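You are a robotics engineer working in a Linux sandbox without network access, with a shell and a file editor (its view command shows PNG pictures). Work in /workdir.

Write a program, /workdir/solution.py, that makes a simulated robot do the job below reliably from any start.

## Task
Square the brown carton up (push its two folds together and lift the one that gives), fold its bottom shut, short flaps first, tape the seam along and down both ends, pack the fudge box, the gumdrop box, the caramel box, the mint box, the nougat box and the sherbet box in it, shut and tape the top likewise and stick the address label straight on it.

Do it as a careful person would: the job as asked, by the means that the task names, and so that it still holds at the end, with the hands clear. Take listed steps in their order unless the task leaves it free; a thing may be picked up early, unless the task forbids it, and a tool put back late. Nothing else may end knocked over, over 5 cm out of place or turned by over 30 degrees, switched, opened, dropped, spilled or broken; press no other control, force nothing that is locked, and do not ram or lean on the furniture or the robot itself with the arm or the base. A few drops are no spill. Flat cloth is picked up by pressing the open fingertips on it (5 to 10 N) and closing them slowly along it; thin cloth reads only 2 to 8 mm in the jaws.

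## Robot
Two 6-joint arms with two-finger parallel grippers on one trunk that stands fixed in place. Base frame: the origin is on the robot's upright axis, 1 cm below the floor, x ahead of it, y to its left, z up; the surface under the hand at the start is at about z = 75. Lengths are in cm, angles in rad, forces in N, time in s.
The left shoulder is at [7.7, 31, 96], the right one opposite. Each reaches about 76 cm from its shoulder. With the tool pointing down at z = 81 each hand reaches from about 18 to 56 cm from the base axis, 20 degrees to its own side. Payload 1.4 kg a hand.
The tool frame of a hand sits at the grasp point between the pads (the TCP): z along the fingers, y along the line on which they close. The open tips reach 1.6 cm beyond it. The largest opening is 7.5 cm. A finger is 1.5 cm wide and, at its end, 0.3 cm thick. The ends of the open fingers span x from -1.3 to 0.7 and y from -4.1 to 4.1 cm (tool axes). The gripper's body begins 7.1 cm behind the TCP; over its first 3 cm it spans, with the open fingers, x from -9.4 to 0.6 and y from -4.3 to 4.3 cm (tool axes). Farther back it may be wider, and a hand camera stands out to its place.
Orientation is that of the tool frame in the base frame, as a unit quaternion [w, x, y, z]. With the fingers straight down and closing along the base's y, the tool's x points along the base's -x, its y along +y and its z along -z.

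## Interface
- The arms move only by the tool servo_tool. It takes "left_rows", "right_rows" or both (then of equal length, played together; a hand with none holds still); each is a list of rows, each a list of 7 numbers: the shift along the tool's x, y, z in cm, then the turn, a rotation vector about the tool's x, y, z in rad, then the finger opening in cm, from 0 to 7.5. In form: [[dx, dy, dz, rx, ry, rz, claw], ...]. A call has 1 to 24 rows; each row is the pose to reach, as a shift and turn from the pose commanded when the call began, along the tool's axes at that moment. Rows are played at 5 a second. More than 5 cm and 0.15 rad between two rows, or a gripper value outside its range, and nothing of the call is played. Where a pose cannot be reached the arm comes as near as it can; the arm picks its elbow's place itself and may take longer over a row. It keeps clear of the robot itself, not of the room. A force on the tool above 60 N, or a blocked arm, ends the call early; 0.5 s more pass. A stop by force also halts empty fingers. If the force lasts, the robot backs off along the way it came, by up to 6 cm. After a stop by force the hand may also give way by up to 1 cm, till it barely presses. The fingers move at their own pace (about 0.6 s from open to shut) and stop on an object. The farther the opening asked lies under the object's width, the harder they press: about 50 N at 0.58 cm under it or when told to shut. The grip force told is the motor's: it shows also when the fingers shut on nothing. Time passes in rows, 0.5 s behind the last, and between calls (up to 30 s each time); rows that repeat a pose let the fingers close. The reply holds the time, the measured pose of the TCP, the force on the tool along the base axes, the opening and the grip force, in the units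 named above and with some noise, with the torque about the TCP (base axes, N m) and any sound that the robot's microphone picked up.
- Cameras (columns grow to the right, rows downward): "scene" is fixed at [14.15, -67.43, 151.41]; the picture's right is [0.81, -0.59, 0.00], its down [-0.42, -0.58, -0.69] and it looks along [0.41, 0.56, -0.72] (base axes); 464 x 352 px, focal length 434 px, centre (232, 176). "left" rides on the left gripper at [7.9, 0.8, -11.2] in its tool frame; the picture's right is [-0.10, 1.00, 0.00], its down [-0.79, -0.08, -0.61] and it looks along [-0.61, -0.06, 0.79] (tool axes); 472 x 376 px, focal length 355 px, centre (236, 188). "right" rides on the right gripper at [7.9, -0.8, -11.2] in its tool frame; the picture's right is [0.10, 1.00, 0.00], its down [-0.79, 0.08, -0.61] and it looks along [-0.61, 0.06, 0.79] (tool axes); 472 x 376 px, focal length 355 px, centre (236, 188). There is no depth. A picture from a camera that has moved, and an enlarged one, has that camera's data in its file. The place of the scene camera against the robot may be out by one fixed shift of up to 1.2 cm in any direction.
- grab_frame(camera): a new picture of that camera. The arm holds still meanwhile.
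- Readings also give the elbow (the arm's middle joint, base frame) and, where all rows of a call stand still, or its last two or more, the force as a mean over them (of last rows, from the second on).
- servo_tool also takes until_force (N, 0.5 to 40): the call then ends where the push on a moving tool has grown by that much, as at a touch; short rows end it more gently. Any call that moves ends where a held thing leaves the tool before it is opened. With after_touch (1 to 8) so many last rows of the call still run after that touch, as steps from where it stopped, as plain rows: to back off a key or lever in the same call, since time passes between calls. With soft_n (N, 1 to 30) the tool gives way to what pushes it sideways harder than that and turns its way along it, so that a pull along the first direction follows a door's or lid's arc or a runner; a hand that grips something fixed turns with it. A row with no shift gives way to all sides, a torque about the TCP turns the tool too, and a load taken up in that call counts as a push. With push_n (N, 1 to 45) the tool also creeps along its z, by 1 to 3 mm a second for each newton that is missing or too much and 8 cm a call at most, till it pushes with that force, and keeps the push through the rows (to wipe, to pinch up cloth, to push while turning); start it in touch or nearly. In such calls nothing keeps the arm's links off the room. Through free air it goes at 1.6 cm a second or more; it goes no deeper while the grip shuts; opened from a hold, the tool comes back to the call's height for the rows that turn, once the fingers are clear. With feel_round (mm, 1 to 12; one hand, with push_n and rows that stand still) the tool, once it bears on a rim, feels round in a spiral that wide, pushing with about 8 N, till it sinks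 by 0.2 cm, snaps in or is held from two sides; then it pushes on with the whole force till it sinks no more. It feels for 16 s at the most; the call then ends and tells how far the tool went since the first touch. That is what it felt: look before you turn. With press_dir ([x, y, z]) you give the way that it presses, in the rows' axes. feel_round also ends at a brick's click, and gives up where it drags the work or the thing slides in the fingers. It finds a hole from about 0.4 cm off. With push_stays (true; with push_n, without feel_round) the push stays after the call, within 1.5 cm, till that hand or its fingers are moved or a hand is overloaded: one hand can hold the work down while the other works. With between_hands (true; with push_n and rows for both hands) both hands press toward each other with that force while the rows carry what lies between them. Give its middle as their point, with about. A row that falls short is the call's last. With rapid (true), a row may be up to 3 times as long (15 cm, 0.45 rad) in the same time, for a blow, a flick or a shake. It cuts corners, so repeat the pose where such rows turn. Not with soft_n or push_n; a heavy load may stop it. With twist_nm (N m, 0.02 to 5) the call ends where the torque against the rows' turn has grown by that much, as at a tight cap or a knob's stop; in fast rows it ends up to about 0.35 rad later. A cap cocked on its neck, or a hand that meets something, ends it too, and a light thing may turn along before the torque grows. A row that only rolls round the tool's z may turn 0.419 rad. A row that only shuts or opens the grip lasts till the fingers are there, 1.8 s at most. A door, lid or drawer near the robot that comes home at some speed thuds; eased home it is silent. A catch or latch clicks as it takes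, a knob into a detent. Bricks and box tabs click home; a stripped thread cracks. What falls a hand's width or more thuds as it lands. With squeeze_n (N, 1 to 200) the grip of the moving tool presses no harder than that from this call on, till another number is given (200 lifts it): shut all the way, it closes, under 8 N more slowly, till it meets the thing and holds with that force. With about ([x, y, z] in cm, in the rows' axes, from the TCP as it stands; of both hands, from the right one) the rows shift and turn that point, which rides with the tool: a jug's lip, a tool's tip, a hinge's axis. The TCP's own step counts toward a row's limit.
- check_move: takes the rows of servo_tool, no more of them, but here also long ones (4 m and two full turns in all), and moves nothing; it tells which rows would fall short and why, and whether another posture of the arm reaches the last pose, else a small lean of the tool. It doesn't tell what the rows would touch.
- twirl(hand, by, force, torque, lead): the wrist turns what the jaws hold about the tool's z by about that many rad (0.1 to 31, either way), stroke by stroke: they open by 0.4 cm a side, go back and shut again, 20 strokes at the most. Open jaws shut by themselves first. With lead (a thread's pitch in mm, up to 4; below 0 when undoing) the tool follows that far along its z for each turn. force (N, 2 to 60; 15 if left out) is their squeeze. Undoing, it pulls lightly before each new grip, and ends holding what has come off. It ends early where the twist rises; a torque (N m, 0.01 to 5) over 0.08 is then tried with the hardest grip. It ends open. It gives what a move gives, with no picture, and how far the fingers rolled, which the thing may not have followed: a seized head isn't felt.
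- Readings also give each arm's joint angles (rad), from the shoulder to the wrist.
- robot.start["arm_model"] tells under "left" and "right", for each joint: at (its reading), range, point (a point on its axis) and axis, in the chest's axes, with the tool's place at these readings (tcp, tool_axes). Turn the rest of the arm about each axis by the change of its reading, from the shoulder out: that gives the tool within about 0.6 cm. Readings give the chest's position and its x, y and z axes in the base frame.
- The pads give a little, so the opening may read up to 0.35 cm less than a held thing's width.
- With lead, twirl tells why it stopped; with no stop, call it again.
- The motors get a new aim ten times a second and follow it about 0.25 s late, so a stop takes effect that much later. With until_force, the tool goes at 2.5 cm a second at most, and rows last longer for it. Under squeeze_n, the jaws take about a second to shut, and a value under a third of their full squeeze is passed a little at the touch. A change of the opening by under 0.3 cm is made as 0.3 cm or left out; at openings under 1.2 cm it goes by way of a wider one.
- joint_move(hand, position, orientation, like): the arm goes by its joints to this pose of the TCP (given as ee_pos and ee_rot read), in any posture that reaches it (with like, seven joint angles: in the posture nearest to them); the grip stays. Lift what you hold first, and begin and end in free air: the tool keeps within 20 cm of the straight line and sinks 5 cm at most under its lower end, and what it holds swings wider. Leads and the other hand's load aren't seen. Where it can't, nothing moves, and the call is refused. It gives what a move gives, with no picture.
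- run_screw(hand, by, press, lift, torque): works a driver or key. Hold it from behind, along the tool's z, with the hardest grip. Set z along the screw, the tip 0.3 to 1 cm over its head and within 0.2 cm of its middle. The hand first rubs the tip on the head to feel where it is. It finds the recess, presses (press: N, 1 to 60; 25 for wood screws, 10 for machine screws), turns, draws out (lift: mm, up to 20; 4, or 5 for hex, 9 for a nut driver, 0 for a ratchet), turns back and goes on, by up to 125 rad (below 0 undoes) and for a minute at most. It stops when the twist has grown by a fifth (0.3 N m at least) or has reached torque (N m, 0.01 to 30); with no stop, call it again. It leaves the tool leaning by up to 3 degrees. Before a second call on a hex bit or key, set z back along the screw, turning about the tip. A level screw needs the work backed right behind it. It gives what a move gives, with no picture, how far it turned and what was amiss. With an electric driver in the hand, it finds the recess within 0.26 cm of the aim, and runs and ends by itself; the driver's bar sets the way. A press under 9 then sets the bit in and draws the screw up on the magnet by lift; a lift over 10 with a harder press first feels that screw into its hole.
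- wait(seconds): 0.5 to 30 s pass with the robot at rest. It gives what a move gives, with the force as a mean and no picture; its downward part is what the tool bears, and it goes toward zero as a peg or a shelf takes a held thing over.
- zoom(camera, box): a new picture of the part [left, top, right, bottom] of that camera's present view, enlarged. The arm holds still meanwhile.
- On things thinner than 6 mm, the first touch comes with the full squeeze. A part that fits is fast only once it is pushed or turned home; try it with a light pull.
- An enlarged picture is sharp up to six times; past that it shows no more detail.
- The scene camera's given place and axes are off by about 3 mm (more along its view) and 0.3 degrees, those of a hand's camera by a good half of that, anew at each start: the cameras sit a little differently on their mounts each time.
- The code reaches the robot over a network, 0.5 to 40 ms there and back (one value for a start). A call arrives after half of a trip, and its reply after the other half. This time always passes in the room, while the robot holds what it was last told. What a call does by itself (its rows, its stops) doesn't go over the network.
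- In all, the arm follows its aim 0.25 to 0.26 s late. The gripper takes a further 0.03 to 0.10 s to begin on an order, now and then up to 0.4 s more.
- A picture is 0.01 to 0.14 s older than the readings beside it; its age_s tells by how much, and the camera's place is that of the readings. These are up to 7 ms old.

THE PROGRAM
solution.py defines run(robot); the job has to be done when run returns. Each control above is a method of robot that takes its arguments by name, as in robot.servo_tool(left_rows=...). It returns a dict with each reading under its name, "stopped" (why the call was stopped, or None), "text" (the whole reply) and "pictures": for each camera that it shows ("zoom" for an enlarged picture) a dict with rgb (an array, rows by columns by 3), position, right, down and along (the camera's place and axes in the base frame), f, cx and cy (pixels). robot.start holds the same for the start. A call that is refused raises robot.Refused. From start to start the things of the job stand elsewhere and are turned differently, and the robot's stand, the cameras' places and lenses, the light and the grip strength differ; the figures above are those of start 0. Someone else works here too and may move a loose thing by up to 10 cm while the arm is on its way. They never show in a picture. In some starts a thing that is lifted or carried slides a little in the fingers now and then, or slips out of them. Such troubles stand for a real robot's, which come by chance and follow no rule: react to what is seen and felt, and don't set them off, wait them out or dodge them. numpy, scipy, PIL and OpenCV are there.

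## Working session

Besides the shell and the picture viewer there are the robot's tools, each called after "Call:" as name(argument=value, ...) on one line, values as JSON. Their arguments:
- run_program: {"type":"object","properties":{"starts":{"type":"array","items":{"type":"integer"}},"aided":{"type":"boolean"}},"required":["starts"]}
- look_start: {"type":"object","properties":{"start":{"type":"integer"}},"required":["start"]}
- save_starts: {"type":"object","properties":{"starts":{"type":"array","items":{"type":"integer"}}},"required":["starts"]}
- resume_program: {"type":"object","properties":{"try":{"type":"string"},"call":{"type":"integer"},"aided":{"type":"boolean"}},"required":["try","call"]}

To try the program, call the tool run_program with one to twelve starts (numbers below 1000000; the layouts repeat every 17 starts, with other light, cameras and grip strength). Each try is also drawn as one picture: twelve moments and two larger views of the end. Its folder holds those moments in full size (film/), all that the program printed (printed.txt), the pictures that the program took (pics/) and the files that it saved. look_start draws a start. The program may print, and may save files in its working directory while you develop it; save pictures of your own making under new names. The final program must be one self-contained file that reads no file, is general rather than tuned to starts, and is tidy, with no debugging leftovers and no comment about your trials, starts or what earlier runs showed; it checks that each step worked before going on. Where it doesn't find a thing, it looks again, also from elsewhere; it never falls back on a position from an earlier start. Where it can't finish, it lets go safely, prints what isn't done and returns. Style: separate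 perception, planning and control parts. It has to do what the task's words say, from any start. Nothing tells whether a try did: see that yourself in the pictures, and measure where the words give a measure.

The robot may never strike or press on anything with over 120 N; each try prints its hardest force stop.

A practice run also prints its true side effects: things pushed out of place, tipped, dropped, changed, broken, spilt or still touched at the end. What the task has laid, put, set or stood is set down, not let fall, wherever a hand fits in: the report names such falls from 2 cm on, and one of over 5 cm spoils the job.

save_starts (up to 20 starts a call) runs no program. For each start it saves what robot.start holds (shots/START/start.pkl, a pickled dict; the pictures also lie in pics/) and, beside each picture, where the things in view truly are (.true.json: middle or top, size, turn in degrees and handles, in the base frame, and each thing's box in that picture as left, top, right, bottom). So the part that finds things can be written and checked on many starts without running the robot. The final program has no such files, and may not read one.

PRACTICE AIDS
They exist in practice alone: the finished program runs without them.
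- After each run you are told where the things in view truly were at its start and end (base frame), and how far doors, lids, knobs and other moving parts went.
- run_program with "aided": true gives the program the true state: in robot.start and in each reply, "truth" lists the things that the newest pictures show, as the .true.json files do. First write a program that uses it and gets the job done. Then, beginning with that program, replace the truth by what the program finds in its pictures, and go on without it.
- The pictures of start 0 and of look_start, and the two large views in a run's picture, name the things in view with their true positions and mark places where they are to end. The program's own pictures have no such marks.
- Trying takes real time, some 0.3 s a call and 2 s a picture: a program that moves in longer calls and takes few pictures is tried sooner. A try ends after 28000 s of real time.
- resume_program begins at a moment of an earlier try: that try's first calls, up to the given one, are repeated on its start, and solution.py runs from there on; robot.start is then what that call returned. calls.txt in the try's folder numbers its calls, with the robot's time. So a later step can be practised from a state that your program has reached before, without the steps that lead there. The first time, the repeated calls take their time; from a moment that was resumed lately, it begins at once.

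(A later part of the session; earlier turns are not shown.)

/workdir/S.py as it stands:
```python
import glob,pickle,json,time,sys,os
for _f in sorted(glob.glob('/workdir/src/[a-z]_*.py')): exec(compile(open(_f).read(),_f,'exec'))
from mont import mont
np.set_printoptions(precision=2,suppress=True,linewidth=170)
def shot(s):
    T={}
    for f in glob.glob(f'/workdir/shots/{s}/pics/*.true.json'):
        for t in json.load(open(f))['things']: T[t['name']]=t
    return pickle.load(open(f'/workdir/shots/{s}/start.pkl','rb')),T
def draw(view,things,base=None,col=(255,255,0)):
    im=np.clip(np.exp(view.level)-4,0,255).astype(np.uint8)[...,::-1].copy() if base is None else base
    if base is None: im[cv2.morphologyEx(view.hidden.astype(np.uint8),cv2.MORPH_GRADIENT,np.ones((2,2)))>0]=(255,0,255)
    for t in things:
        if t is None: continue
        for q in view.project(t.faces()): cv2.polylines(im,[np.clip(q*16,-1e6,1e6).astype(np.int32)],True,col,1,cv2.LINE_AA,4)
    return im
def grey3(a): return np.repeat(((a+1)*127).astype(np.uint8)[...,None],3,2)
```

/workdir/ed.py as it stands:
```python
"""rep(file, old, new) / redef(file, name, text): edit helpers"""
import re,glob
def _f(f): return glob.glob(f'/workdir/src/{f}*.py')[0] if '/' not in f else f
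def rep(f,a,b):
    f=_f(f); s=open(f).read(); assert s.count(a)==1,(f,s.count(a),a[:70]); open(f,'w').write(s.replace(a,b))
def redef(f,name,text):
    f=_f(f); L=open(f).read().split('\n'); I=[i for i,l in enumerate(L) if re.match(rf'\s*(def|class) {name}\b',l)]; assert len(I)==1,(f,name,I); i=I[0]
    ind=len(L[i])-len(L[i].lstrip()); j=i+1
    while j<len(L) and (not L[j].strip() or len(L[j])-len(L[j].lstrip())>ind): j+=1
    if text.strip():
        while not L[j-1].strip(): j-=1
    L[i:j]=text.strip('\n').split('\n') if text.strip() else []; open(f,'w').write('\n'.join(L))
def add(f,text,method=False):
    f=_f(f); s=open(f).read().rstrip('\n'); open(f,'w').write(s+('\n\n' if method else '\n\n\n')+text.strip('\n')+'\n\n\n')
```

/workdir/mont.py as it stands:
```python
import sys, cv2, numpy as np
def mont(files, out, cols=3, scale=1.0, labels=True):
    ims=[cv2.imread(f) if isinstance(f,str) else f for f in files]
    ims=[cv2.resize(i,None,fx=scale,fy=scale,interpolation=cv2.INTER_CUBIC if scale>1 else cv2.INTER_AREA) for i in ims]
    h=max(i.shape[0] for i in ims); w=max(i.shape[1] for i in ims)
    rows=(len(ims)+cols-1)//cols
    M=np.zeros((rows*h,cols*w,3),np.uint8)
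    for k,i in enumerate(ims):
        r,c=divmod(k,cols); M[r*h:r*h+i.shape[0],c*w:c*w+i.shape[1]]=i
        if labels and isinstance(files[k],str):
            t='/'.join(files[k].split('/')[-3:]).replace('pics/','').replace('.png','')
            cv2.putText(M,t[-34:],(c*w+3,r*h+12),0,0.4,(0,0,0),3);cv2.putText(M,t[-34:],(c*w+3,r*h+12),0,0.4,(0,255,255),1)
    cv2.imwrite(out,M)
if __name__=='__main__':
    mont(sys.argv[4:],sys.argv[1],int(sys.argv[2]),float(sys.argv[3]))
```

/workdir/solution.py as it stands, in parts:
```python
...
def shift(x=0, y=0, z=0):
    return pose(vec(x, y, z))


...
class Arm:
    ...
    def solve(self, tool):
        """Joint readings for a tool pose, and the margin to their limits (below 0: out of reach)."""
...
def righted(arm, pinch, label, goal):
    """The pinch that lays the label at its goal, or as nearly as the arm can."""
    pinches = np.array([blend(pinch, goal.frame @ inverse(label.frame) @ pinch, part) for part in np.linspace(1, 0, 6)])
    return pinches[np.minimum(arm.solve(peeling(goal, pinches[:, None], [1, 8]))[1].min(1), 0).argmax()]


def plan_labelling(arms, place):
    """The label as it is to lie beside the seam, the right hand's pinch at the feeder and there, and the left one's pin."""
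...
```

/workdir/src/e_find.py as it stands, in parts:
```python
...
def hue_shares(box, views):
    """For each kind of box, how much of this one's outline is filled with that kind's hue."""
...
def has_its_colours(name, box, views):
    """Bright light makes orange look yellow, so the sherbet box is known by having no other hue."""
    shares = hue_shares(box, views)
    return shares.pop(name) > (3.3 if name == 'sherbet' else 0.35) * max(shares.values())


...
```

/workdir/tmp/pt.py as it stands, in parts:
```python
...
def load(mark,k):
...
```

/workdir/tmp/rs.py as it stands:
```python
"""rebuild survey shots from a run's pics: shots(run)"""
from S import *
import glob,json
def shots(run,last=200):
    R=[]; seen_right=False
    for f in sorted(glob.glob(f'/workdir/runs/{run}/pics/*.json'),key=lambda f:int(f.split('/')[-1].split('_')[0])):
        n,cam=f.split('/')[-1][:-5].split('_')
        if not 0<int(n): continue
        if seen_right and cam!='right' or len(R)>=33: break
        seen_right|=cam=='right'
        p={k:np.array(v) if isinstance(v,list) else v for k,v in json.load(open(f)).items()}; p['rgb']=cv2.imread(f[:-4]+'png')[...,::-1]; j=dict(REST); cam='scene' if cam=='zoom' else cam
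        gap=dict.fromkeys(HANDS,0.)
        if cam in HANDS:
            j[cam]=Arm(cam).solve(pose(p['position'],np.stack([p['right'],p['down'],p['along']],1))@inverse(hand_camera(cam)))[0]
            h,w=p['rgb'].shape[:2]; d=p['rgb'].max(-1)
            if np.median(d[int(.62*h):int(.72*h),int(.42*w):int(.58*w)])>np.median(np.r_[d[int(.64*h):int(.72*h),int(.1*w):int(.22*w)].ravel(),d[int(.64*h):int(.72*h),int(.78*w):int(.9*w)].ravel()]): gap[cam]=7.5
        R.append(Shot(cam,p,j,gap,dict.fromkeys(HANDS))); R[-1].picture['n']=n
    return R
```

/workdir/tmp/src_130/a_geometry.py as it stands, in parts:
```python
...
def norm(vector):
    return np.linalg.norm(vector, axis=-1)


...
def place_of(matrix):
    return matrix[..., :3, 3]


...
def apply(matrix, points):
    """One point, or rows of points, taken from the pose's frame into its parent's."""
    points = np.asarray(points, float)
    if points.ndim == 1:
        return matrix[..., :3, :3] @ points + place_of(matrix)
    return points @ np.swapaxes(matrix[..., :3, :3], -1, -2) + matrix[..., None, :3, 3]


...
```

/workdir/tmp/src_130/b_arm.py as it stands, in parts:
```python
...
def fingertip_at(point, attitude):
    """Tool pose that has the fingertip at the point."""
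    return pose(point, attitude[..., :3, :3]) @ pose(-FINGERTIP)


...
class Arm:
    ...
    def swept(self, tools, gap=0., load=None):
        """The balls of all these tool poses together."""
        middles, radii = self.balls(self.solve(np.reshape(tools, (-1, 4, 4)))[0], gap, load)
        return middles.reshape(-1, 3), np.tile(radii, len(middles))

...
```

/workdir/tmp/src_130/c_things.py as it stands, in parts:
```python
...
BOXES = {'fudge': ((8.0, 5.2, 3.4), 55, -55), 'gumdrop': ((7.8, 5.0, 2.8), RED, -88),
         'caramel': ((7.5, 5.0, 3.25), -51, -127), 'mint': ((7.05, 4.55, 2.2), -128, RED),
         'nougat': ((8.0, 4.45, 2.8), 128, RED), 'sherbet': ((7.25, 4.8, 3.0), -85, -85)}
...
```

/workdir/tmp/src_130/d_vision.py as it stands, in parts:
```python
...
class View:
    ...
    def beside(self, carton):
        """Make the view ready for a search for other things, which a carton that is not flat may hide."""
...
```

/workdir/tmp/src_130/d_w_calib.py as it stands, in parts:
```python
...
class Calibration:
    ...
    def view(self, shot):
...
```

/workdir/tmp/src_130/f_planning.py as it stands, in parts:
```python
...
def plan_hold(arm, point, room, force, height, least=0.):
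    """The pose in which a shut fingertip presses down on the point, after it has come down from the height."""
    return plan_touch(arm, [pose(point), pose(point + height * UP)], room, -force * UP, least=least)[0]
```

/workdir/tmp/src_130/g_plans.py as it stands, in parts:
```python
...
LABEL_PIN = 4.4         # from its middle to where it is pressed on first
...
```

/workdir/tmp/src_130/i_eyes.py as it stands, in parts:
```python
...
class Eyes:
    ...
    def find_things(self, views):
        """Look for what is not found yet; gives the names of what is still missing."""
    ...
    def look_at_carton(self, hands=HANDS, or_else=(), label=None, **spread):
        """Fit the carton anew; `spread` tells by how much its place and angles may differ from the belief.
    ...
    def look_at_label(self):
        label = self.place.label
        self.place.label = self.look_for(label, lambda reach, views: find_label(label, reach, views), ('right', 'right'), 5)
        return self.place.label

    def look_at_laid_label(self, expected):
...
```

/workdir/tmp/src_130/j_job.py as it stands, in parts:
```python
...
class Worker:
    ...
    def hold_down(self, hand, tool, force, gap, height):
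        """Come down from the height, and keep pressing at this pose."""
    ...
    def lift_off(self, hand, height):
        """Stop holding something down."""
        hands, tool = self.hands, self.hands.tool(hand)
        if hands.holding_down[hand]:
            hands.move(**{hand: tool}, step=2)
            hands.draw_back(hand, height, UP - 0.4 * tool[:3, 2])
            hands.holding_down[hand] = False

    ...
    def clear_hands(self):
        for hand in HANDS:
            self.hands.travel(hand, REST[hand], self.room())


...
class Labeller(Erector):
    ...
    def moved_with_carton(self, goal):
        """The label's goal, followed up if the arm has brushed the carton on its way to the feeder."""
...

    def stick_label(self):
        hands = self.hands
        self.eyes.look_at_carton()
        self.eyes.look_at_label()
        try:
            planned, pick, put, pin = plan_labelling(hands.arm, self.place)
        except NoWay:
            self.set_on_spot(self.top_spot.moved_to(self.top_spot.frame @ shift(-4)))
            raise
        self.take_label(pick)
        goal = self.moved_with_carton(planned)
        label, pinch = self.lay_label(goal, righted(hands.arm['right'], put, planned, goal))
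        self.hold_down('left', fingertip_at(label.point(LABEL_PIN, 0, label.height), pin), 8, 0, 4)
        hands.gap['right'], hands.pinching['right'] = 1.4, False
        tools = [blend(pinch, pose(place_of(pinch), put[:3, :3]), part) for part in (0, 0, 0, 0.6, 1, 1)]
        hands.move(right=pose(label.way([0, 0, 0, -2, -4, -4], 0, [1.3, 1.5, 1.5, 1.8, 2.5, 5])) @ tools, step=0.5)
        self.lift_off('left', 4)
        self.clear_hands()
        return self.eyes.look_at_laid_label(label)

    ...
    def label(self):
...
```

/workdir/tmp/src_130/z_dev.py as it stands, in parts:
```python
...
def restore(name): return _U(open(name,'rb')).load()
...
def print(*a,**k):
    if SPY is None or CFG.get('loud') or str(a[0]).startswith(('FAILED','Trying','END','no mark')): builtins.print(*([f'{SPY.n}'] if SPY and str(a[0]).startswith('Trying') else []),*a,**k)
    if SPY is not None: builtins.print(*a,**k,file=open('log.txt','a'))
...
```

```bash
cd /workdir && export PYTHONPATH=$PYTHONPATH:.:tmp OMP_NUM_THREADS=1 OPENBLAS_NUM_THREADS=1 && cat > tmp/sr3.py <<'E'
from S import *
import S,sys,glob,time
from rs import shots
from multiprocessing import Pool
def one(run):
    job=restore(f'runs/{run}/mark0.pkl')[0]
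    P=job.place; cal=job.eyes.calibration; old=dict(P.boxes); P.boxes.clear()
    last=int(open(f'runs/{run}/log.txt').read().split('#0')[1].split('@')[1].split()[0])
    views=[cal.view(s).beside(P.carton) for s in shots(run,last)]
    T=json.load(open(f'runs/{run}/mark0.json')) 
    f=sorted(glob.glob(f'runs/{run}/look*.pkl'))[0]; d=restore(f); truth={}
    for f in sorted(glob.glob(f'runs/{run}/look*.pkl'))[:12][::-1]: truth.update(restore(f)['truth'])
    out=[run]
    orig=S.has_its_colours
    def spy(name,box,views):
        r=orig(name,box,views); s=hue_shares(box,views)
        near=min(((norm(place_of(box.middle)-apply(d['G'],truth[n+' box']['centre'])),n) for n in BOXES if n+' box' in truth))
        out.append(f"   {name} {r} is {near[1]} {near[0]:.1f} at {box.place.round(1)} "+' '.join(f'{k[:3]} {v/max(s.values()):.2f}' for k,v in s.items())+' max %.3f'%max(s.values()))
        return r
    S.has_its_colours=spy
    miss=job.eyes.find_things(views); S.has_its_colours=orig
    return '\n'.join(out)+' '+str(miss)
with Pool(2) as p: R=p.map(one,sys.argv[1:],1)
print('\n'.join(R))
E
time python tmp/sr3.py 130_start246 130_start247 130_start244 130_start250
```

```text
130_start246
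   fudge True is fudge 0.1 at [23.7  3.3 75.3] fud 1.00 gum 0.01 car 0.07 min 0.00 nou 0.00 she 0.00 max 0.083
   nougat True is nougat 0.2 at [ 60.7 -10.2  75.3] fud 0.06 gum 0.07 car 0.00 min 0.00 nou 1.00 she 0.00 max 0.215
   caramel True is caramel 0.1 at [46.8  6.9 75.3] fud 0.00 gum 0.00 car 1.00 min 0.04 nou 0.00 she 0.38 max 0.228
   mint True is mint 0.2 at [59.4 -0.8 75.3] fud 0.00 gum 0.19 car 0.08 min 1.00 nou 0.00 she 0.10 max 0.153
   gumdrop True is gumdrop 0.3 at [29.8 23.  75.3] fud 0.00 gum 1.00 car 0.04 min 0.00 nou 0.00 she 0.13 max 0.043 ['sherbet']
130_start247
   fudge True is fudge 0.2 at [37.2 11.  74.3] fud 1.00 gum 0.01 car 0.05 min 0.00 nou 0.00 she 0.00 max 0.087
   nougat True is nougat 0.3 at [51.3 11.5 74.3] fud 0.03 gum 0.05 car 0.00 min 0.00 nou 1.00 she 0.00 max 0.272
   sherbet False is caramel 0.5 at [50.1 21.6 74.3] fud 0.00 gum 0.00 car 1.00 min 0.00 nou 0.00 she 0.67 max 0.252
   sherbet True is sherbet 0.4 at [52.5 34.4 74.3] fud 0.00 gum 0.00 car 0.00 min 0.00 nou 0.00 she 1.00 max 0.088
   caramel True is caramel 0.5 at [50.2 21.4 74.3] fud 0.00 gum 0.00 car 1.00 min 0.03 nou 0.00 she 0.67 max 0.245
   mint True is mint 0.1 at [71.9 11.5 74.3] fud 0.00 gum 0.26 car 0.37 min 1.00 nou 0.00 she 0.25 max 0.177
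   gumdrop True is gumdrop 0.4 at [39.9 21.6 74.3] fud 0.00 gum 1.00 car 0.12 min 0.00 nou 0.00 she 0.20 max 0.077 []
130_start244
   fudge True is fudge 0.0 at [27.6 18.3 74.4] fud 1.00 gum 0.00 car 0.11 min 0.00 nou 0.02 she 0.01 max 0.039
   nougat True is nougat 0.5 at [51.5 18.6 74.4] fud 0.06 gum 0.12 car 0.00 min 0.00 nou 1.00 she 0.00 max 0.244
   sherbet False is caramel 0.5 at [41.7 22.9 74.4] fud 0.00 gum 0.00 car 0.92 min 0.07 nou 0.00 she 1.00 max 0.228
   sherbet True is sherbet 0.1 at [41.5 36.  74.4] fud 0.00 gum 0.00 car 0.02 min 0.05 nou 0.00 she 1.00 max 0.070
   caramel True is caramel 0.2 at [41.4 22.8 74.4] fud 0.00 gum 0.00 car 0.95 min 0.10 nou 0.00 she 1.00 max 0.212
   mint True is mint 0.5 at [63.7 20.4 74.4] fud 0.00 gum 0.13 car 0.17 min 1.00 nou 0.00 she 0.12 max 0.183
   gumdrop True is gumdrop 0.1 at [29.8 28.5 74.4] fud 0.00 gum 1.00 car 0.22 min 0.01 nou 0.00 she 0.11 max 0.026 []
130_start250
   fudge True is fudge 0.3 at [34.4 10.5 74.8] fud 1.00 gum 0.00 car 0.13 min 0.00 nou 0.01 she 0.00 max 0.115
   nougat True is nougat 0.3 at [28.  21.  74.8] fud 0.03 gum 0.14 car 0.00 min 0.00 nou 1.00 she 0.00 max 0.101
   sherbet False is caramel 0.2 at [59.9 -8.5 74.8] fud 0.00 gum 0.00 car 0.72 min 0.13 nou 0.00 she 1.00 max 0.166
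   sherbet True is sherbet 0.3 at [51.6  5.  74.8] fud 0.00 gum 0.00 car 0.00 min 0.01 nou 0.00 she 1.00 max 0.122
   caramel True is caramel 0.5 at [59.6 -8.2 74.8] fud 0.00 gum 0.00 car 0.82 min 0.12 nou 0.00 she 1.00 max 0.162
   mint True is mint 0.3 at [60.5  9.9 74.8] fud 0.00 gum 0.20 car 0.14 min 1.00 nou 0.00 she 0.13 max 0.087
   gumdrop True is gumdrop 0.6 at [49.3 21.8 74.8] fud 0.00 gum 1.00 car 0.14 min 0.00 nou 0.00 she 0.12 max 0.089 []
real	1m8.292s
user	2m2.053s
sys	0m2.314s
```

```bash
cd /workdir && export PYTHONPATH=$PYTHONPATH:.:tmp OMP_NUM_THREADS=1 OPENBLAS_NUM_THREADS=1 && python - <<'E'
from ed import *
rep('e_', '''    return shares.pop(name) > (3.3 if name == 'sherbet' else 0.35) * max(shares.values())
''', '''    yellow, most = shares.pop('sherbet'), max(shares.values())
    return yellow > 3.3 * most if name == 'sherbet' else shares[name] > 0.5 * most
''')
E
./show Packer | head -150; ./show until recover 2>/dev/null; grep -v "let_go\|draw_back\|sync" runs/130_start246/log.txt | tail -22
```

```text
# j_job.py
class Packer(Erector):
    """Puts the boxes into the carton with the left hand."""

    def plan_packing(self, box, packed):
        """The hand leans toward the middle, as the open fingers are wider than the box."""
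        arm, carton = self.hands.arm['left'], self.place.carton
        release, panels = box.size[1] + 0.8, carton.blocks()[:8]
        tilt, turn, closer = grid([-6, -3, 0, 3, 6, 9, 12], [0, 180], [0, 0.35, 0.7] if packed.x < 3 else [0])
        goals = (carton.frame @ packed.frame @ shift(closer, 0, 0.3 + 0.07 * np.abs(tilt))
                 @ rot_x(7 * np.sign(packed.y)) @ rot_y(tilt) @ rot_z(turn))
        room, entrance = (self.room(box, carton).plus(panels[::2], spare=0.2).plus(panels[1::2], spare=vec(0, spare, 0.3))
                          for spare in ((0.7, 1) if packed.x < 3 else (2, 2)))
        index, pick, put = plan_transfer(arm, box, goals, -0.006 * np.abs(tilt) - 0.15 * closer,
                                         self.room_round(box), room, release, neat=True)
        load = box_load(box, inverse(put) @ goals[index])
        return pick, load, plan_entry(arm, carton, put, max(1.8, 4.4 - packed.table), entrance, release), put

    def pack_box(self, name):
        hands, place = self.hands, self.place
        box = self.eyes.look_at_box(name)
        if place.carton.holds(box):
            return
        if self.needs_tipping(name):
            return self.fetch_box(name, busy_ground(self.packing_area()))
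        packed = packing_place(place.carton, box)
        try:
            pick, load, entry, put = self.plan_packing(box, packed)
        except NoWay:
            if place.carton.is_near(self.packing_spot, 6, 12):
                return self.fetch_box(name, busy_ground(self.packing_area()))
            return self.set_on_spot(self.packing_spot)
        with self.carrying_box(name, 'left', pick, load):
            hands.travel('left', entry[0], self.room(box), step=3)
            hands.move(left=entry[1:], step=1.5)
            by_the_wall = pose(place.carton.way(0, 0.4 * np.sign(packed.y), 0.3)) @ entry[-1]
            trim = pose(place_of(entry[-1] - hands.tool('left')) * [1, 1, 0.5])
            hands.move(left=trim @ [by_the_wall, by_the_wall, put], step=0.8)
            if place_of(hands.tool('left') - put)[2] > 2 + self.tried[name, 'put']:
                self.tried[name, 'put'] += 1
                hands.move(left=entry[::-1], step=1.5)
                raise Trouble(f'the {name} box does not go down into its place')
        place.boxes[name] = box.set_at(place.carton.frame @ packed.frame)
        hands.grip(left=hands.opening('left') + 1)
        hands.move(left=[shift(z=2) @ trim @ put, *entry[-2::-1]], step=2)

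    def pack(self, name):
        place = self.place
        self.until(lambda: place.carton.holds(place.boxes[name]) and place.boxes[name] not in self.eyes.fallen,
                   lambda: self.pack_box(name), tries=8)
        carton, box = place.carton, place.boxes.pop(name)
        box = box.set_at(inverse(carton.frame) @ box.frame)
        if norm(box.place - packing_place(carton, box).place) < 2:
            place.carton = replace(carton, contents=(*carton.contents, box))
        else:
            place.carton = replace(carton, strays=(*carton.strays, box))
        self.eyes.look_at_carton(['left'], x=1, y=1, yaw=3)
# j_job.py
    def until(self, done, act, look=lambda: None, tries=3):
        """Act and look until the check is met; after trouble, let go and begin again from what is then seen."""
        trouble = None
        for _ in range(tries):
            if done():
                return
            try:
                act()
            except Trouble as caught:
                trouble = caught
                print(f'Trying again: {trouble}')
                self.let_go()
            look()
        if not done():
            raise trouble or Trouble('it did not work in several tries')
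   1209 . lift_off:4 | l tip -1.9 5.6 10.6 lag -0.1 0.0 -0.6 F 5 4 -1 g0.0/34
   1211 end gun centre [ 0.3  0.2 -0. ] handle [6.3 0.2 0. ] roller [-17.5  -0.    8.2]  T(43.6,-6.3,-41) t0 c89 bt90 ft90 lt94 rt90
   1215 . lay_gun:3 | r tip 24.2 -58.5 0.9 lag -0.4 0.1 -0.5 F -3 1 3 g2.2/50
   1217 . lay_gun:6 | r tip 23.7 -58.4 9.4 lag -0.0 0.1 0.1 F 1 -2 -1 g6.0/0
  1224 see(43.7,-6.1,-40) c89 N90 R100 F90 L92 | T(43.6,-6.3,-41) t0 c89 bt90 ft90 lt94 rt90
   tape [nan nan nan 67. 65. 66. 66. 65. 62. 58. 53. 58. 26. 27. 29.]
#19 tape the top @1229 3s
  1234 see(43.7,-6.2,-40) c89 N90 R100 F90 L92 | T(43.6,-6.3,-41) t0 c89 bt90 ft90 lt94 rt90
   1239 label (58.3,-50.5,-42.6) b0 (array([ 58.2, -50.7,  82.9]), -42.0, [82.3, 82.4])
   1243 . take_label:7 | r tip 35.7 -25.6 7.4 lag 0.0 0.1 0.2 F -2 1 1 g4.0/0
   1246 . take_label:11 | r tip 38.2 -25.7 17.0 lag -0.1 0.1 0.0 F -0 1 -2 g0.0/50
  1249 see(43.5,-6.2,-41) c89 N90 R100 F90 L92 | T(43.6,-6.3,-41) t0 c89 bt90 ft90 lt94
   1252 . lay_label:10 | r tip -3.5 2.6 12.9 lag -0.1 0.2 0.3 F 0 -0 0 g0.0/50
   1255 label (46.6,-4.0,-40.8) b28 (array([46.9, -4.3, 87.5]), -40.0, [85.3, 88.7])
   1256 . lay_label:18 | r tip -3.8 2.5 11.5 lag -0.1 0.3 -0.1 F -0 -2 1 g0.0/50
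Trying again: a goal is out of the left arm's reach
  1269 see(43.5,-6.0,-40) c89 N90 R100 F90 L92 | T(43.6,-6.2,-41) t0 c89 bt90 ft90 lt94 rt90
Trying again: the label is not to be seen
  1294 see(43.5,-6.1,-41) c89 N90 R100 F90 L92 | T(43.5,-6.2,-41) t0 c89 bt90 ft90 lt94 rt90
Trying again: the label is not to be seen
FAILED stick the label on 1314 Trouble('the label is not to be seen') look_for:2337 < look_at_label:2397 < g:3665 < g:3699 < stick_label:3516
   1315 end T(43.5,-6.2,-41) t0 c89 bt90 rt90
```

```bash
cd /workdir && grep -n "out of the" src/*.py; ./show plan_touch travel let_go swept room; grep -n "class NoWay\|class Trouble" -A2 src/*.py; ./show Worker | head -30
```

```text
src/g_plans.py:84:    """Where the gun can lie out of the way, turned so that either grasp reaches it."""
src/g_plans.py:534:LABEL_FREE = 9.7        # how much of the label sticks out of the fingers
src/h_control.py:87:                raise Trouble(f'a pose is out of the {hand} arm\'s reach')
src/h_control.py:212:                raise Trouble(f'a goal is out of the {hand} arm\'s reach')
src/i_eyes.py:168:        """Find a thing again from two sides. If it is not where it was, search farther afield, with idle arms out of the way."""
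src/j_job.py:24:        """Take an idle hand out of the way of the other one's poses."""
src/j_job.py:83:        """Bring one hand to this pose and opening, with the other one out of the way."""
src/j_job.py:1096:        """Hold it by a corner, out of the way of the other hand's poses: on a slippery table, dabs would make it creep."""
# f_planning.py
def plan_touch(arm, frames, rooms, force, quality=tip_grip, least=0.):
    """Poses in which a shut fingertip rides with the frames and can exert the force at their origin.

    The force is given in the frames' axes; the touch has at least the given quality.
    """
    worth = quality(ATTITUDES, force)
    paths = np.array(frames) @ fingertip_at(np.zeros(3), ATTITUDES[worth > least])[:, None]
    comfort = rate_paths(arm, paths, rooms, 0, 4)
    alive = np.isfinite(comfort)
    aims = arm.straining(paths[alive], (frames[0][:3, :3] @ force, FINGERTIP))
    strain = joint_margin(aims).min(1) + 0.05
    if isinstance(rooms, Room) and rooms.balls:
        strain = np.minimum(strain, 0.1 * rooms.apart(*arm.balls(aims[:, 0], 0)).min(1) - 0.1)
    comfort[alive] = np.where(strain > 0, np.minimum(comfort[alive], strain), -np.inf)
    return paths[best_of(comfort + (np.minimum(worth, 0.1) + 0.1 * worth)[worth > least], 'put a fingertip there')]
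# h_control.py
    def travel(self, hand, goal, room, step=4.5):
        """To a tool pose or a posture, round whatever is in the room."""
        arm = self.arm[hand]
        if goal.ndim == 2:
            goal, margin = arm.solve(goal)
            if margin < -0.03:
                raise Trouble(f'a goal is out of the {hand} arm\'s reach')
        if hand in self.adrift:
            self.aim_anew(hand, self.read_pose(hand))
        start, goal = np.clip([self.ordered_joints(hand), goal], *JOINT_RANGE)
        if np.abs(goal - start).max() < 0.003:
            return
        room = replace(room, balls=self.balls(OTHER[hand]))
        poses = self.ideal[hand].tool(plan_route(arm, start, goal, room, self.opening(hand), self.load[hand]))
        path = [poses[0]]
        for before, after in zip(poses, poses[1:]):
            if norm(place_of(after) - place_of(path[-1])) > step or norm(turn_between(path[-1], after)) > 0.032 * step:
                path.append(before)
        self.play({hand: path[1:] + [poses[-1]]})
        miss = norm(place_of(poses[-1] - self.read_pose(hand)))
        if miss > 2.5 and self.load[hand] is None:
            self.adrift.add(hand)
        if hand in self.adrift:
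            if miss > 4:
                raise Trouble(f'the {hand} arm fell short of its goal')
            self.aim_anew(hand, poses[-1])
# j_job.py
    def let_go(self, which=HANDS):
        """Stop pushing, open the fingers and draw the hands back. A hand that still carries something keeps it."""
        hands = self.hands
        for hand in which:
            if hands.load[hand] is None:
                with contextlib.suppress(Trouble):
                    hands.move(**{hand: hands.tool(hand)})
                    if hands.opening(hand) > 0.1 or hands.pinching[hand]:
                        hands.grip(**{hand: min(OPEN, hands.opening(hand) + 3)})
                    hands.draw_back(hand, 6, UP - 2 * hands.tool(hand)[:3, 2])
                hands.pinching[hand] = hands.holding_down[hand] = False
# b_arm.py
    def swept(self, tools, gap=0., load=None):
        """The balls of all these tool poses together."""
        middles, radii = self.balls(self.solve(np.reshape(tools, (-1, 4, 4)))[0], gap, load)
        return middles.reshape(-1, 3), np.tile(radii, len(middles))
# j_job.py
    def room(self, *without):
        return room_of(self.place, *without)
src/a_geometry.py:146:class Trouble(Exception):
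src/a_geometry.py-147-    """A step did not turn out as it should."""
src/a_geometry.py-148-
--
src/a_geometry.py:150:class NoWay(Trouble):
src/a_geometry.py-151-    """A step could not be planned."""
src/a_geometry.py-152-
# j_job.py
class Worker:
    """What all steps share: the workplace, the hands and eyes, and ways to try a thing again."""

    def __init__(self, robot):
        self.place = Workplace()
        self.hands = Hands(robot)
        self.eyes = Eyes(self.hands, self.place)
        self.spot = self.packing_spot = self.top_spot = None
        self.tried, self.slips = collections.Counter(), collections.Counter()

    def room(self, *without):
        return room_of(self.place, *without)

    def room_for(self, hand, *without):
        """The room with the other arm in it, if that has to stay where it is."""
        other = OTHER[hand]
        return replace(self.room(*without), balls=self.hands.balls(other) if self.hands.busy(other) else ())

    def give_way(self, hand, tools):
        """Take an idle hand out of the way of the other one's poses."""
        hands = self.hands
        if not hands.busy(hand) and Room(0, balls=hands.balls(hand)).apart(*hands.arm[OTHER[hand]].swept(tools)).min() < 6:
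            hands.travel(hand, ASIDE[hand], self.room())

    def until(self, done, act, look=lambda: None, tries=3):
        """Act and look until the check is met; after trouble, let go and begin again from what is then seen."""
        trouble = None
        for _ in range(tries):
            if done():
```

```bash
cd /workdir && export PYTHONPATH=$PYTHONPATH:.:tmp OMP_NUM_THREADS=1 OPENBLAS_NUM_THREADS=1 && python - <<'E'
from ed import *
rep('j_', '''    def stick_label(self):
        hands = self.hands
        self.eyes.look_at_carton()
        self.eyes.look_at_label()
''', '''    def pin_label(self, label, pin, pinch):
        """Hold its far end down with the left hand, as planned or else in any way that is free."""
        arms, point = self.hands.arm, label.point(LABEL_PIN, 0, label.height)
        try:
            self.hold_down('left', fingertip_at(point, pin), 8, 0, 4)
        except Trouble:
            self.lift_off('left', 4)
            room = replace(self.room(), balls=arms['right'].swept(pinch, 2))
            self.hold_down('left', plan_hold(arms['left'], point, room, 8, 4), 8, 0, 4)

    def stick_label(self):
        """Gives the label as it lies on the carton; after trouble, it may be there already."""
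        hands = self.hands
        if self.label_goal:
            self.clear_hands()
            with contextlib.suppress(Trouble):
                return self.eyes.look_at_laid_label(self.label_goal)
        self.eyes.look_at_carton()
        self.eyes.look_at_label()
''')
rep('j_', '''        goal = self.moved_with_carton(planned)
''', '''        goal = self.label_goal = self.moved_with_carton(planned)
''')
rep('j_', '''        self.hold_down('left', fingertip_at(label.point(LABEL_PIN, 0, label.height), pin), 8, 0, 4)
''', '''        self.pin_label(label, pin, pinch)
''')
rep('j_', '''        self.spot = self.packing_spot = self.top_spot = None
''', '''        self.spot = self.packing_spot = self.top_spot = self.label_goal = None
''')
E
./build; sed -n 100,175p src/z_dev.py
```

```text
    setattr(cls,name,g)
_around(Taper,'tape_first_half',lambda s:gun_in_hand('start'),lambda s,r:gun_in_hand('half'))
_around(Taper,'tape_second_half',None,lambda s,r:gun_in_hand('end'))
_around(Taper,'roll',None,lambda s,r,*st:print('     ',SPY.n,np.round(st[-1],1),s.roller().round(1)))
_around(Eyes,'look_at_roller',None,lambda s,r,*a:gun_in_hand('seen %s'%r.round(1)))
_mv=Hands.move
def _move(s,*a,**k):
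    who=sys._getframe(1); tag=f'{who.f_code.co_name}:{who.f_lineno-who.f_code.co_firstlineno}'
    if SPY is not None and who.f_code.co_name in CFG.get('split',[]):
        hs=[h for h in HANDS if h in k]
        for i in range(len(np.reshape(k[hs[0]],(-1,4,4)))):
            _mv(s,*a,**{**k,**{h:np.reshape(k[h],(-1,4,4))[i] for h in hs}}); lag(f'. {tag}/{i}',hs); dbg('   =')
            with contextlib.suppress(Exception): print('        ',tips())
        return
    try: return _mv(s,*a,**k)
    finally:
        if SPY is not None and 'G' in JOB.dev and who.f_code.co_name!='roll':
            lag('. '+tag,[h for h in HANDS if h in k or s.busy(h)])
            if {f.name for f in traceback.extract_stack()}&set(CFG.get('trace',[])): dbg('   =')
Hands.move=_move
PLAYS=[]
def _travelled(s,r,h,*a):
    if s.load[h] is None: PLAYS.append((h,s.ordered_joints(h),s.ideal[h].solve(s.sent[h])[0],s.joints(h))); save('plays.pkl',PLAYS)
_around(Hands,'travel',None,_travelled)
_around(Hands,'grip',None,lambda s,r,*a:a and print('  ',SPY.n,'gripped',[(s.opening(h),s.reading[h+'_finger_force']) for h in HANDS]))
_around(Hands,'aim_anew',lambda s,h,o:print('  ',SPY.n,'sync',h,place_of(s.order[h]-s.read_pose(h)).round(1)))
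def _lab(s,l,*a):
    t=SPY.fresh.get('address label'); print('  ',SPY.n,'label (%.1f,%.1f,%.1f) b%.0f'%(l.x,l.y,l.yaw,l.bent),t and (apply(JOB.dev['G'],t['centre']).round(1),t['yaw']+90,t['foot_top_z']))
_around(Eyes,'look_at_laid_label',None,_lab); _around(Eyes,'look_at_label',None,_lab)
def _box(s,b,n):
    t=SPY.fresh.get(n+' box'); print('  ',SPY.n,n,'(%.1f,%.1f,%.0f)'%(b.x,b.y,b.yaw),b.size.round(1),t and ((place_of(b.middle)-apply(JOB.dev['G'],t['centre'])).round(1),round(wrap(b.yaw-t['yaw']-90,180)),t['size']))
_around(Eyes,'look_at_box',None,_box)
def _packed(s,r,n):
    c=true_carton(SPY.fresh)
    if c: print('  ',SPY.n,'in:',*[f"{k[0]}{np.round(apply(inverse(pose(c[0])@rot_z(c[1])),t['centre']),1)}{wrap(t['yaw']+90-c[1],180):.0f}/{t['tilt']}" for k in BOXES for t in [SPY.fresh.get(k+' box')] if t and k not in s.place.boxes])
_around(Packer,'pack',None,_packed)
_td=tape_depths
def tape_depths(*a):
    d=_td(*a); print('   tape',np.round(d*100)); return d
def run(robot):
    global SPY,JOB
    SPY=Spy(robot); first=0; key=lambda r:[r['clock'],r['left_ee_pos'],r['right_ee_pos']]
    if robot.start['clock']>0:
        import glob
        for f in sorted(glob.glob('/workdir/runs/*/mark*.json'))[::-1]:
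            k=json.load(open(f))
            if abs(k[0]-robot.start['clock'])<4 and np.allclose(k[1:],key(robot.start)[1:],atol=.5): break
        else: print('no mark',key(robot.start)); return
        JOB,first,SPY.n,T=restore(f[:-4]+'pkl'); SPY.truth={**T,**SPY.truth}; N=Job(SPY)
        JOB.hands.__dict__.setdefault('sent',dict(JOB.hands.order))
        for a,b in ((JOB,N),(JOB.hands,N.hands),(JOB.eyes,N.eyes),(JOB.place,N.place)): a.__dict__.update({**b.__dict__,**a.__dict__})
    else: JOB=Job(SPY); JOB.dev={}
    for i,(what,step) in enumerate(JOB.steps()):
        if i<first: continue
        t0=time.process_time()
        try: step()
        except Exception as e:
            print('FAILED',what,SPY.n,repr(e),' < '.join(f'{f.name}:{f.lineno}' for f in traceback.extract_tb(e.__traceback__)[::-1][:5])); save('fail.pkl',JOB)
            if 'G' in JOB.dev: dbg('end')
            return
        print(f'#{i} {what[:14]} @{SPY.n} {time.process_time()-t0:.0f}s'); save(f'mark{i}.pkl',(JOB,i+1,SPY.n,SPY.truth)); json.dump(key(JOB.hands.reading),open(f'mark{i}.json','w'))
        if i>=CFG.get('until',99): return
    if 'G' in JOB.dev: summary()


def tips():
    t=true_carton(SPY.fresh); h=JOB.hands
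    return ' '.join(str(np.round(h.fingertip(k)[2]-JOB.place.table,1)) for k in HANDS)+' z%.1f'%(apply(JOB.dev['G'],t[0])[2]-JOB.place.table)+' inK '+' '.join(str(np.round(true_carton.R.T@(apply(inverse(JOB.dev['G']),h.fingertip(k))-t[0]),1)) for k in HANDS)
```

```bash
cd /workdir && export PYTHONPATH=$PYTHONPATH:.:tmp OMP_NUM_THREADS=1 OPENBLAS_NUM_THREADS=1 && (python dry.py 3 8 2>&1 | tail -8) && ./build final && python -m pyflakes solution.py; wc solution.py; grep -n "open(\|dev\.json\|truth\|pickle" solution.py | head; awk 'length>135' solution.py | wc -l; cat > tmp/t9.py <<'E'
from S import *
job=restore('runs/130_start246/mark19.pkl')[0]
d=restore('runs/130_start246/look1255.pkl'); label=d['r']; job.place.__dict__.update(d['before'].__dict__)
arms=job.hands.arm
planned,pick,put,pin=plan_labelling(arms,job.place)
print(planned.place,label.place)
point=label.point(LABEL_PIN,0,label.height)
print([arms['left'].solve(shift(z=h)@fingertip_at(point,pin)) for h in (0,4)])
pinch=righted(arms['right'],put,planned,label)
room=replace(job.room(),balls=arms['right'].swept(pinch,2))
p=plan_hold(arms['left'],point,room,8,4); print([arms['left'].solve(shift(z=h)@p) for h in (0,4)])
E
python tmp/t9.py
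```

```text
3 (43,-6,-39) 16s real
8 (42,-6,-40) 19s real
  3645  22062 192871 solution.py
12
[46.21 -3.21 75.28] [46.57 -4.   75.28]
[(array([-0.5 ,  1.2 ,  0.52,  1.23,  0.44, -1.53]), np.float64(0.05246428303299524)), (array([-0.49,  1.16,  0.44,  1.34,  0.44, -1.53]), np.float64(-0.05145028688497746))]
[(array([-0.49,  0.98,  0.98,  0.82,  0.46, -1.39]), np.float64(0.35720198810752846)), (array([-0.49,  0.96,  0.87,  0.96,  0.46, -1.39]), np.float64(0.2550936003077382))]
python3.13: No module named pyflakes
```

```bash
cd /workdir && cp solution.py tmp/final_131.py && python - <<'E'
import ast,builtins,re
s=open('solution.py').read(); t=ast.parse(s)
defs=[n.name for n in ast.walk(t) if isinstance(n,(ast.FunctionDef,ast.ClassDef))]
print('unused',[d for d in defs if len(re.findall(r'\b'+d+r'\b',s))<2 and not d.startswith('__')])
stored={n.id for n in ast.walk(t) if isinstance(n,ast.Name) and isinstance(n.ctx,ast.Store)}|set(defs)|{a.arg for a in ast.walk(t) if isinstance(a,ast.arg)}|{(a.asname or a.name).split('.')[0] for a in ast.walk(t) if isinstance(a,ast.alias)}|{h.name for h in ast.walk(t) if isinstance(h,ast.ExceptHandler)}
print('undefined',{n.id for n in ast.walk(t) if isinstance(n,ast.Name)}-stored-set(dir(builtins)))
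E
tail -45 solution.py
```

```text
unused ['run']
undefined set()
        on_carton = inverse(self.place.carton.frame) @ label.frame
        for _ in range(2):
            self.persist(lambda: self.press_label_on(label))
            carton, dabbed = self.eyes.look_at_carton(label=label), label
            label = self.eyes.look_at_laid_label(label.moved_to(carton.frame @ on_carton))
            if label.is_near(dabbed, 1.5, 8):
                break
        if abs(wrap(label.yaw - carton.yaw, 180)) > 6:
            raise Trouble('the label is askew')


class Job(Folder, Packer, Taper, Labeller):

    def steps(self):
        return [('look over the table', self.survey),
                ('lay the tape gun ready', self.ready_gun),
                ('make room for the carton', self.gather_boxes),
                ('square the carton up', self.square_up),
                ('stand it bottom up', self.stand_bottom_up),
                ('fold the short bottom flaps', self.fold_short_bottom_flaps),
                ('fold the long bottom flaps', self.fold_long_bottom_flaps),
                ('tape the bottom', self.tape),
                ('lay the carton on its side', self.lay_on_side),
                ('stand it on its bottom', self.stand_on_bottom),
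                ('spread the top flaps', self.spread_flaps),
                *((f'pack the {name} box', lambda name=name: self.pack(name)) for name in BOXES),
                ('fold the short top flaps', self.fold_short_top_flaps),
                ('fold the long top flaps', self.fold_long_top_flaps),
                ('tape the top', self.tape),
                ('stick the label on', self.label),
                ('put the tape gun back', self.return_gun),
                ('take the hands clear', self.clear_hands)]


def run(robot):
    job = Job(robot)
    steps = job.steps()
    for index, (_, step) in enumerate(steps):
        try:
            step()
        except Exception as trouble:
            job.let_go()
            print(f'Stopped, as {trouble}. Not done: ' + '; '.join(what for what, _ in steps[index:]))
            return
    print('The carton is packed, taped and labelled.')
```

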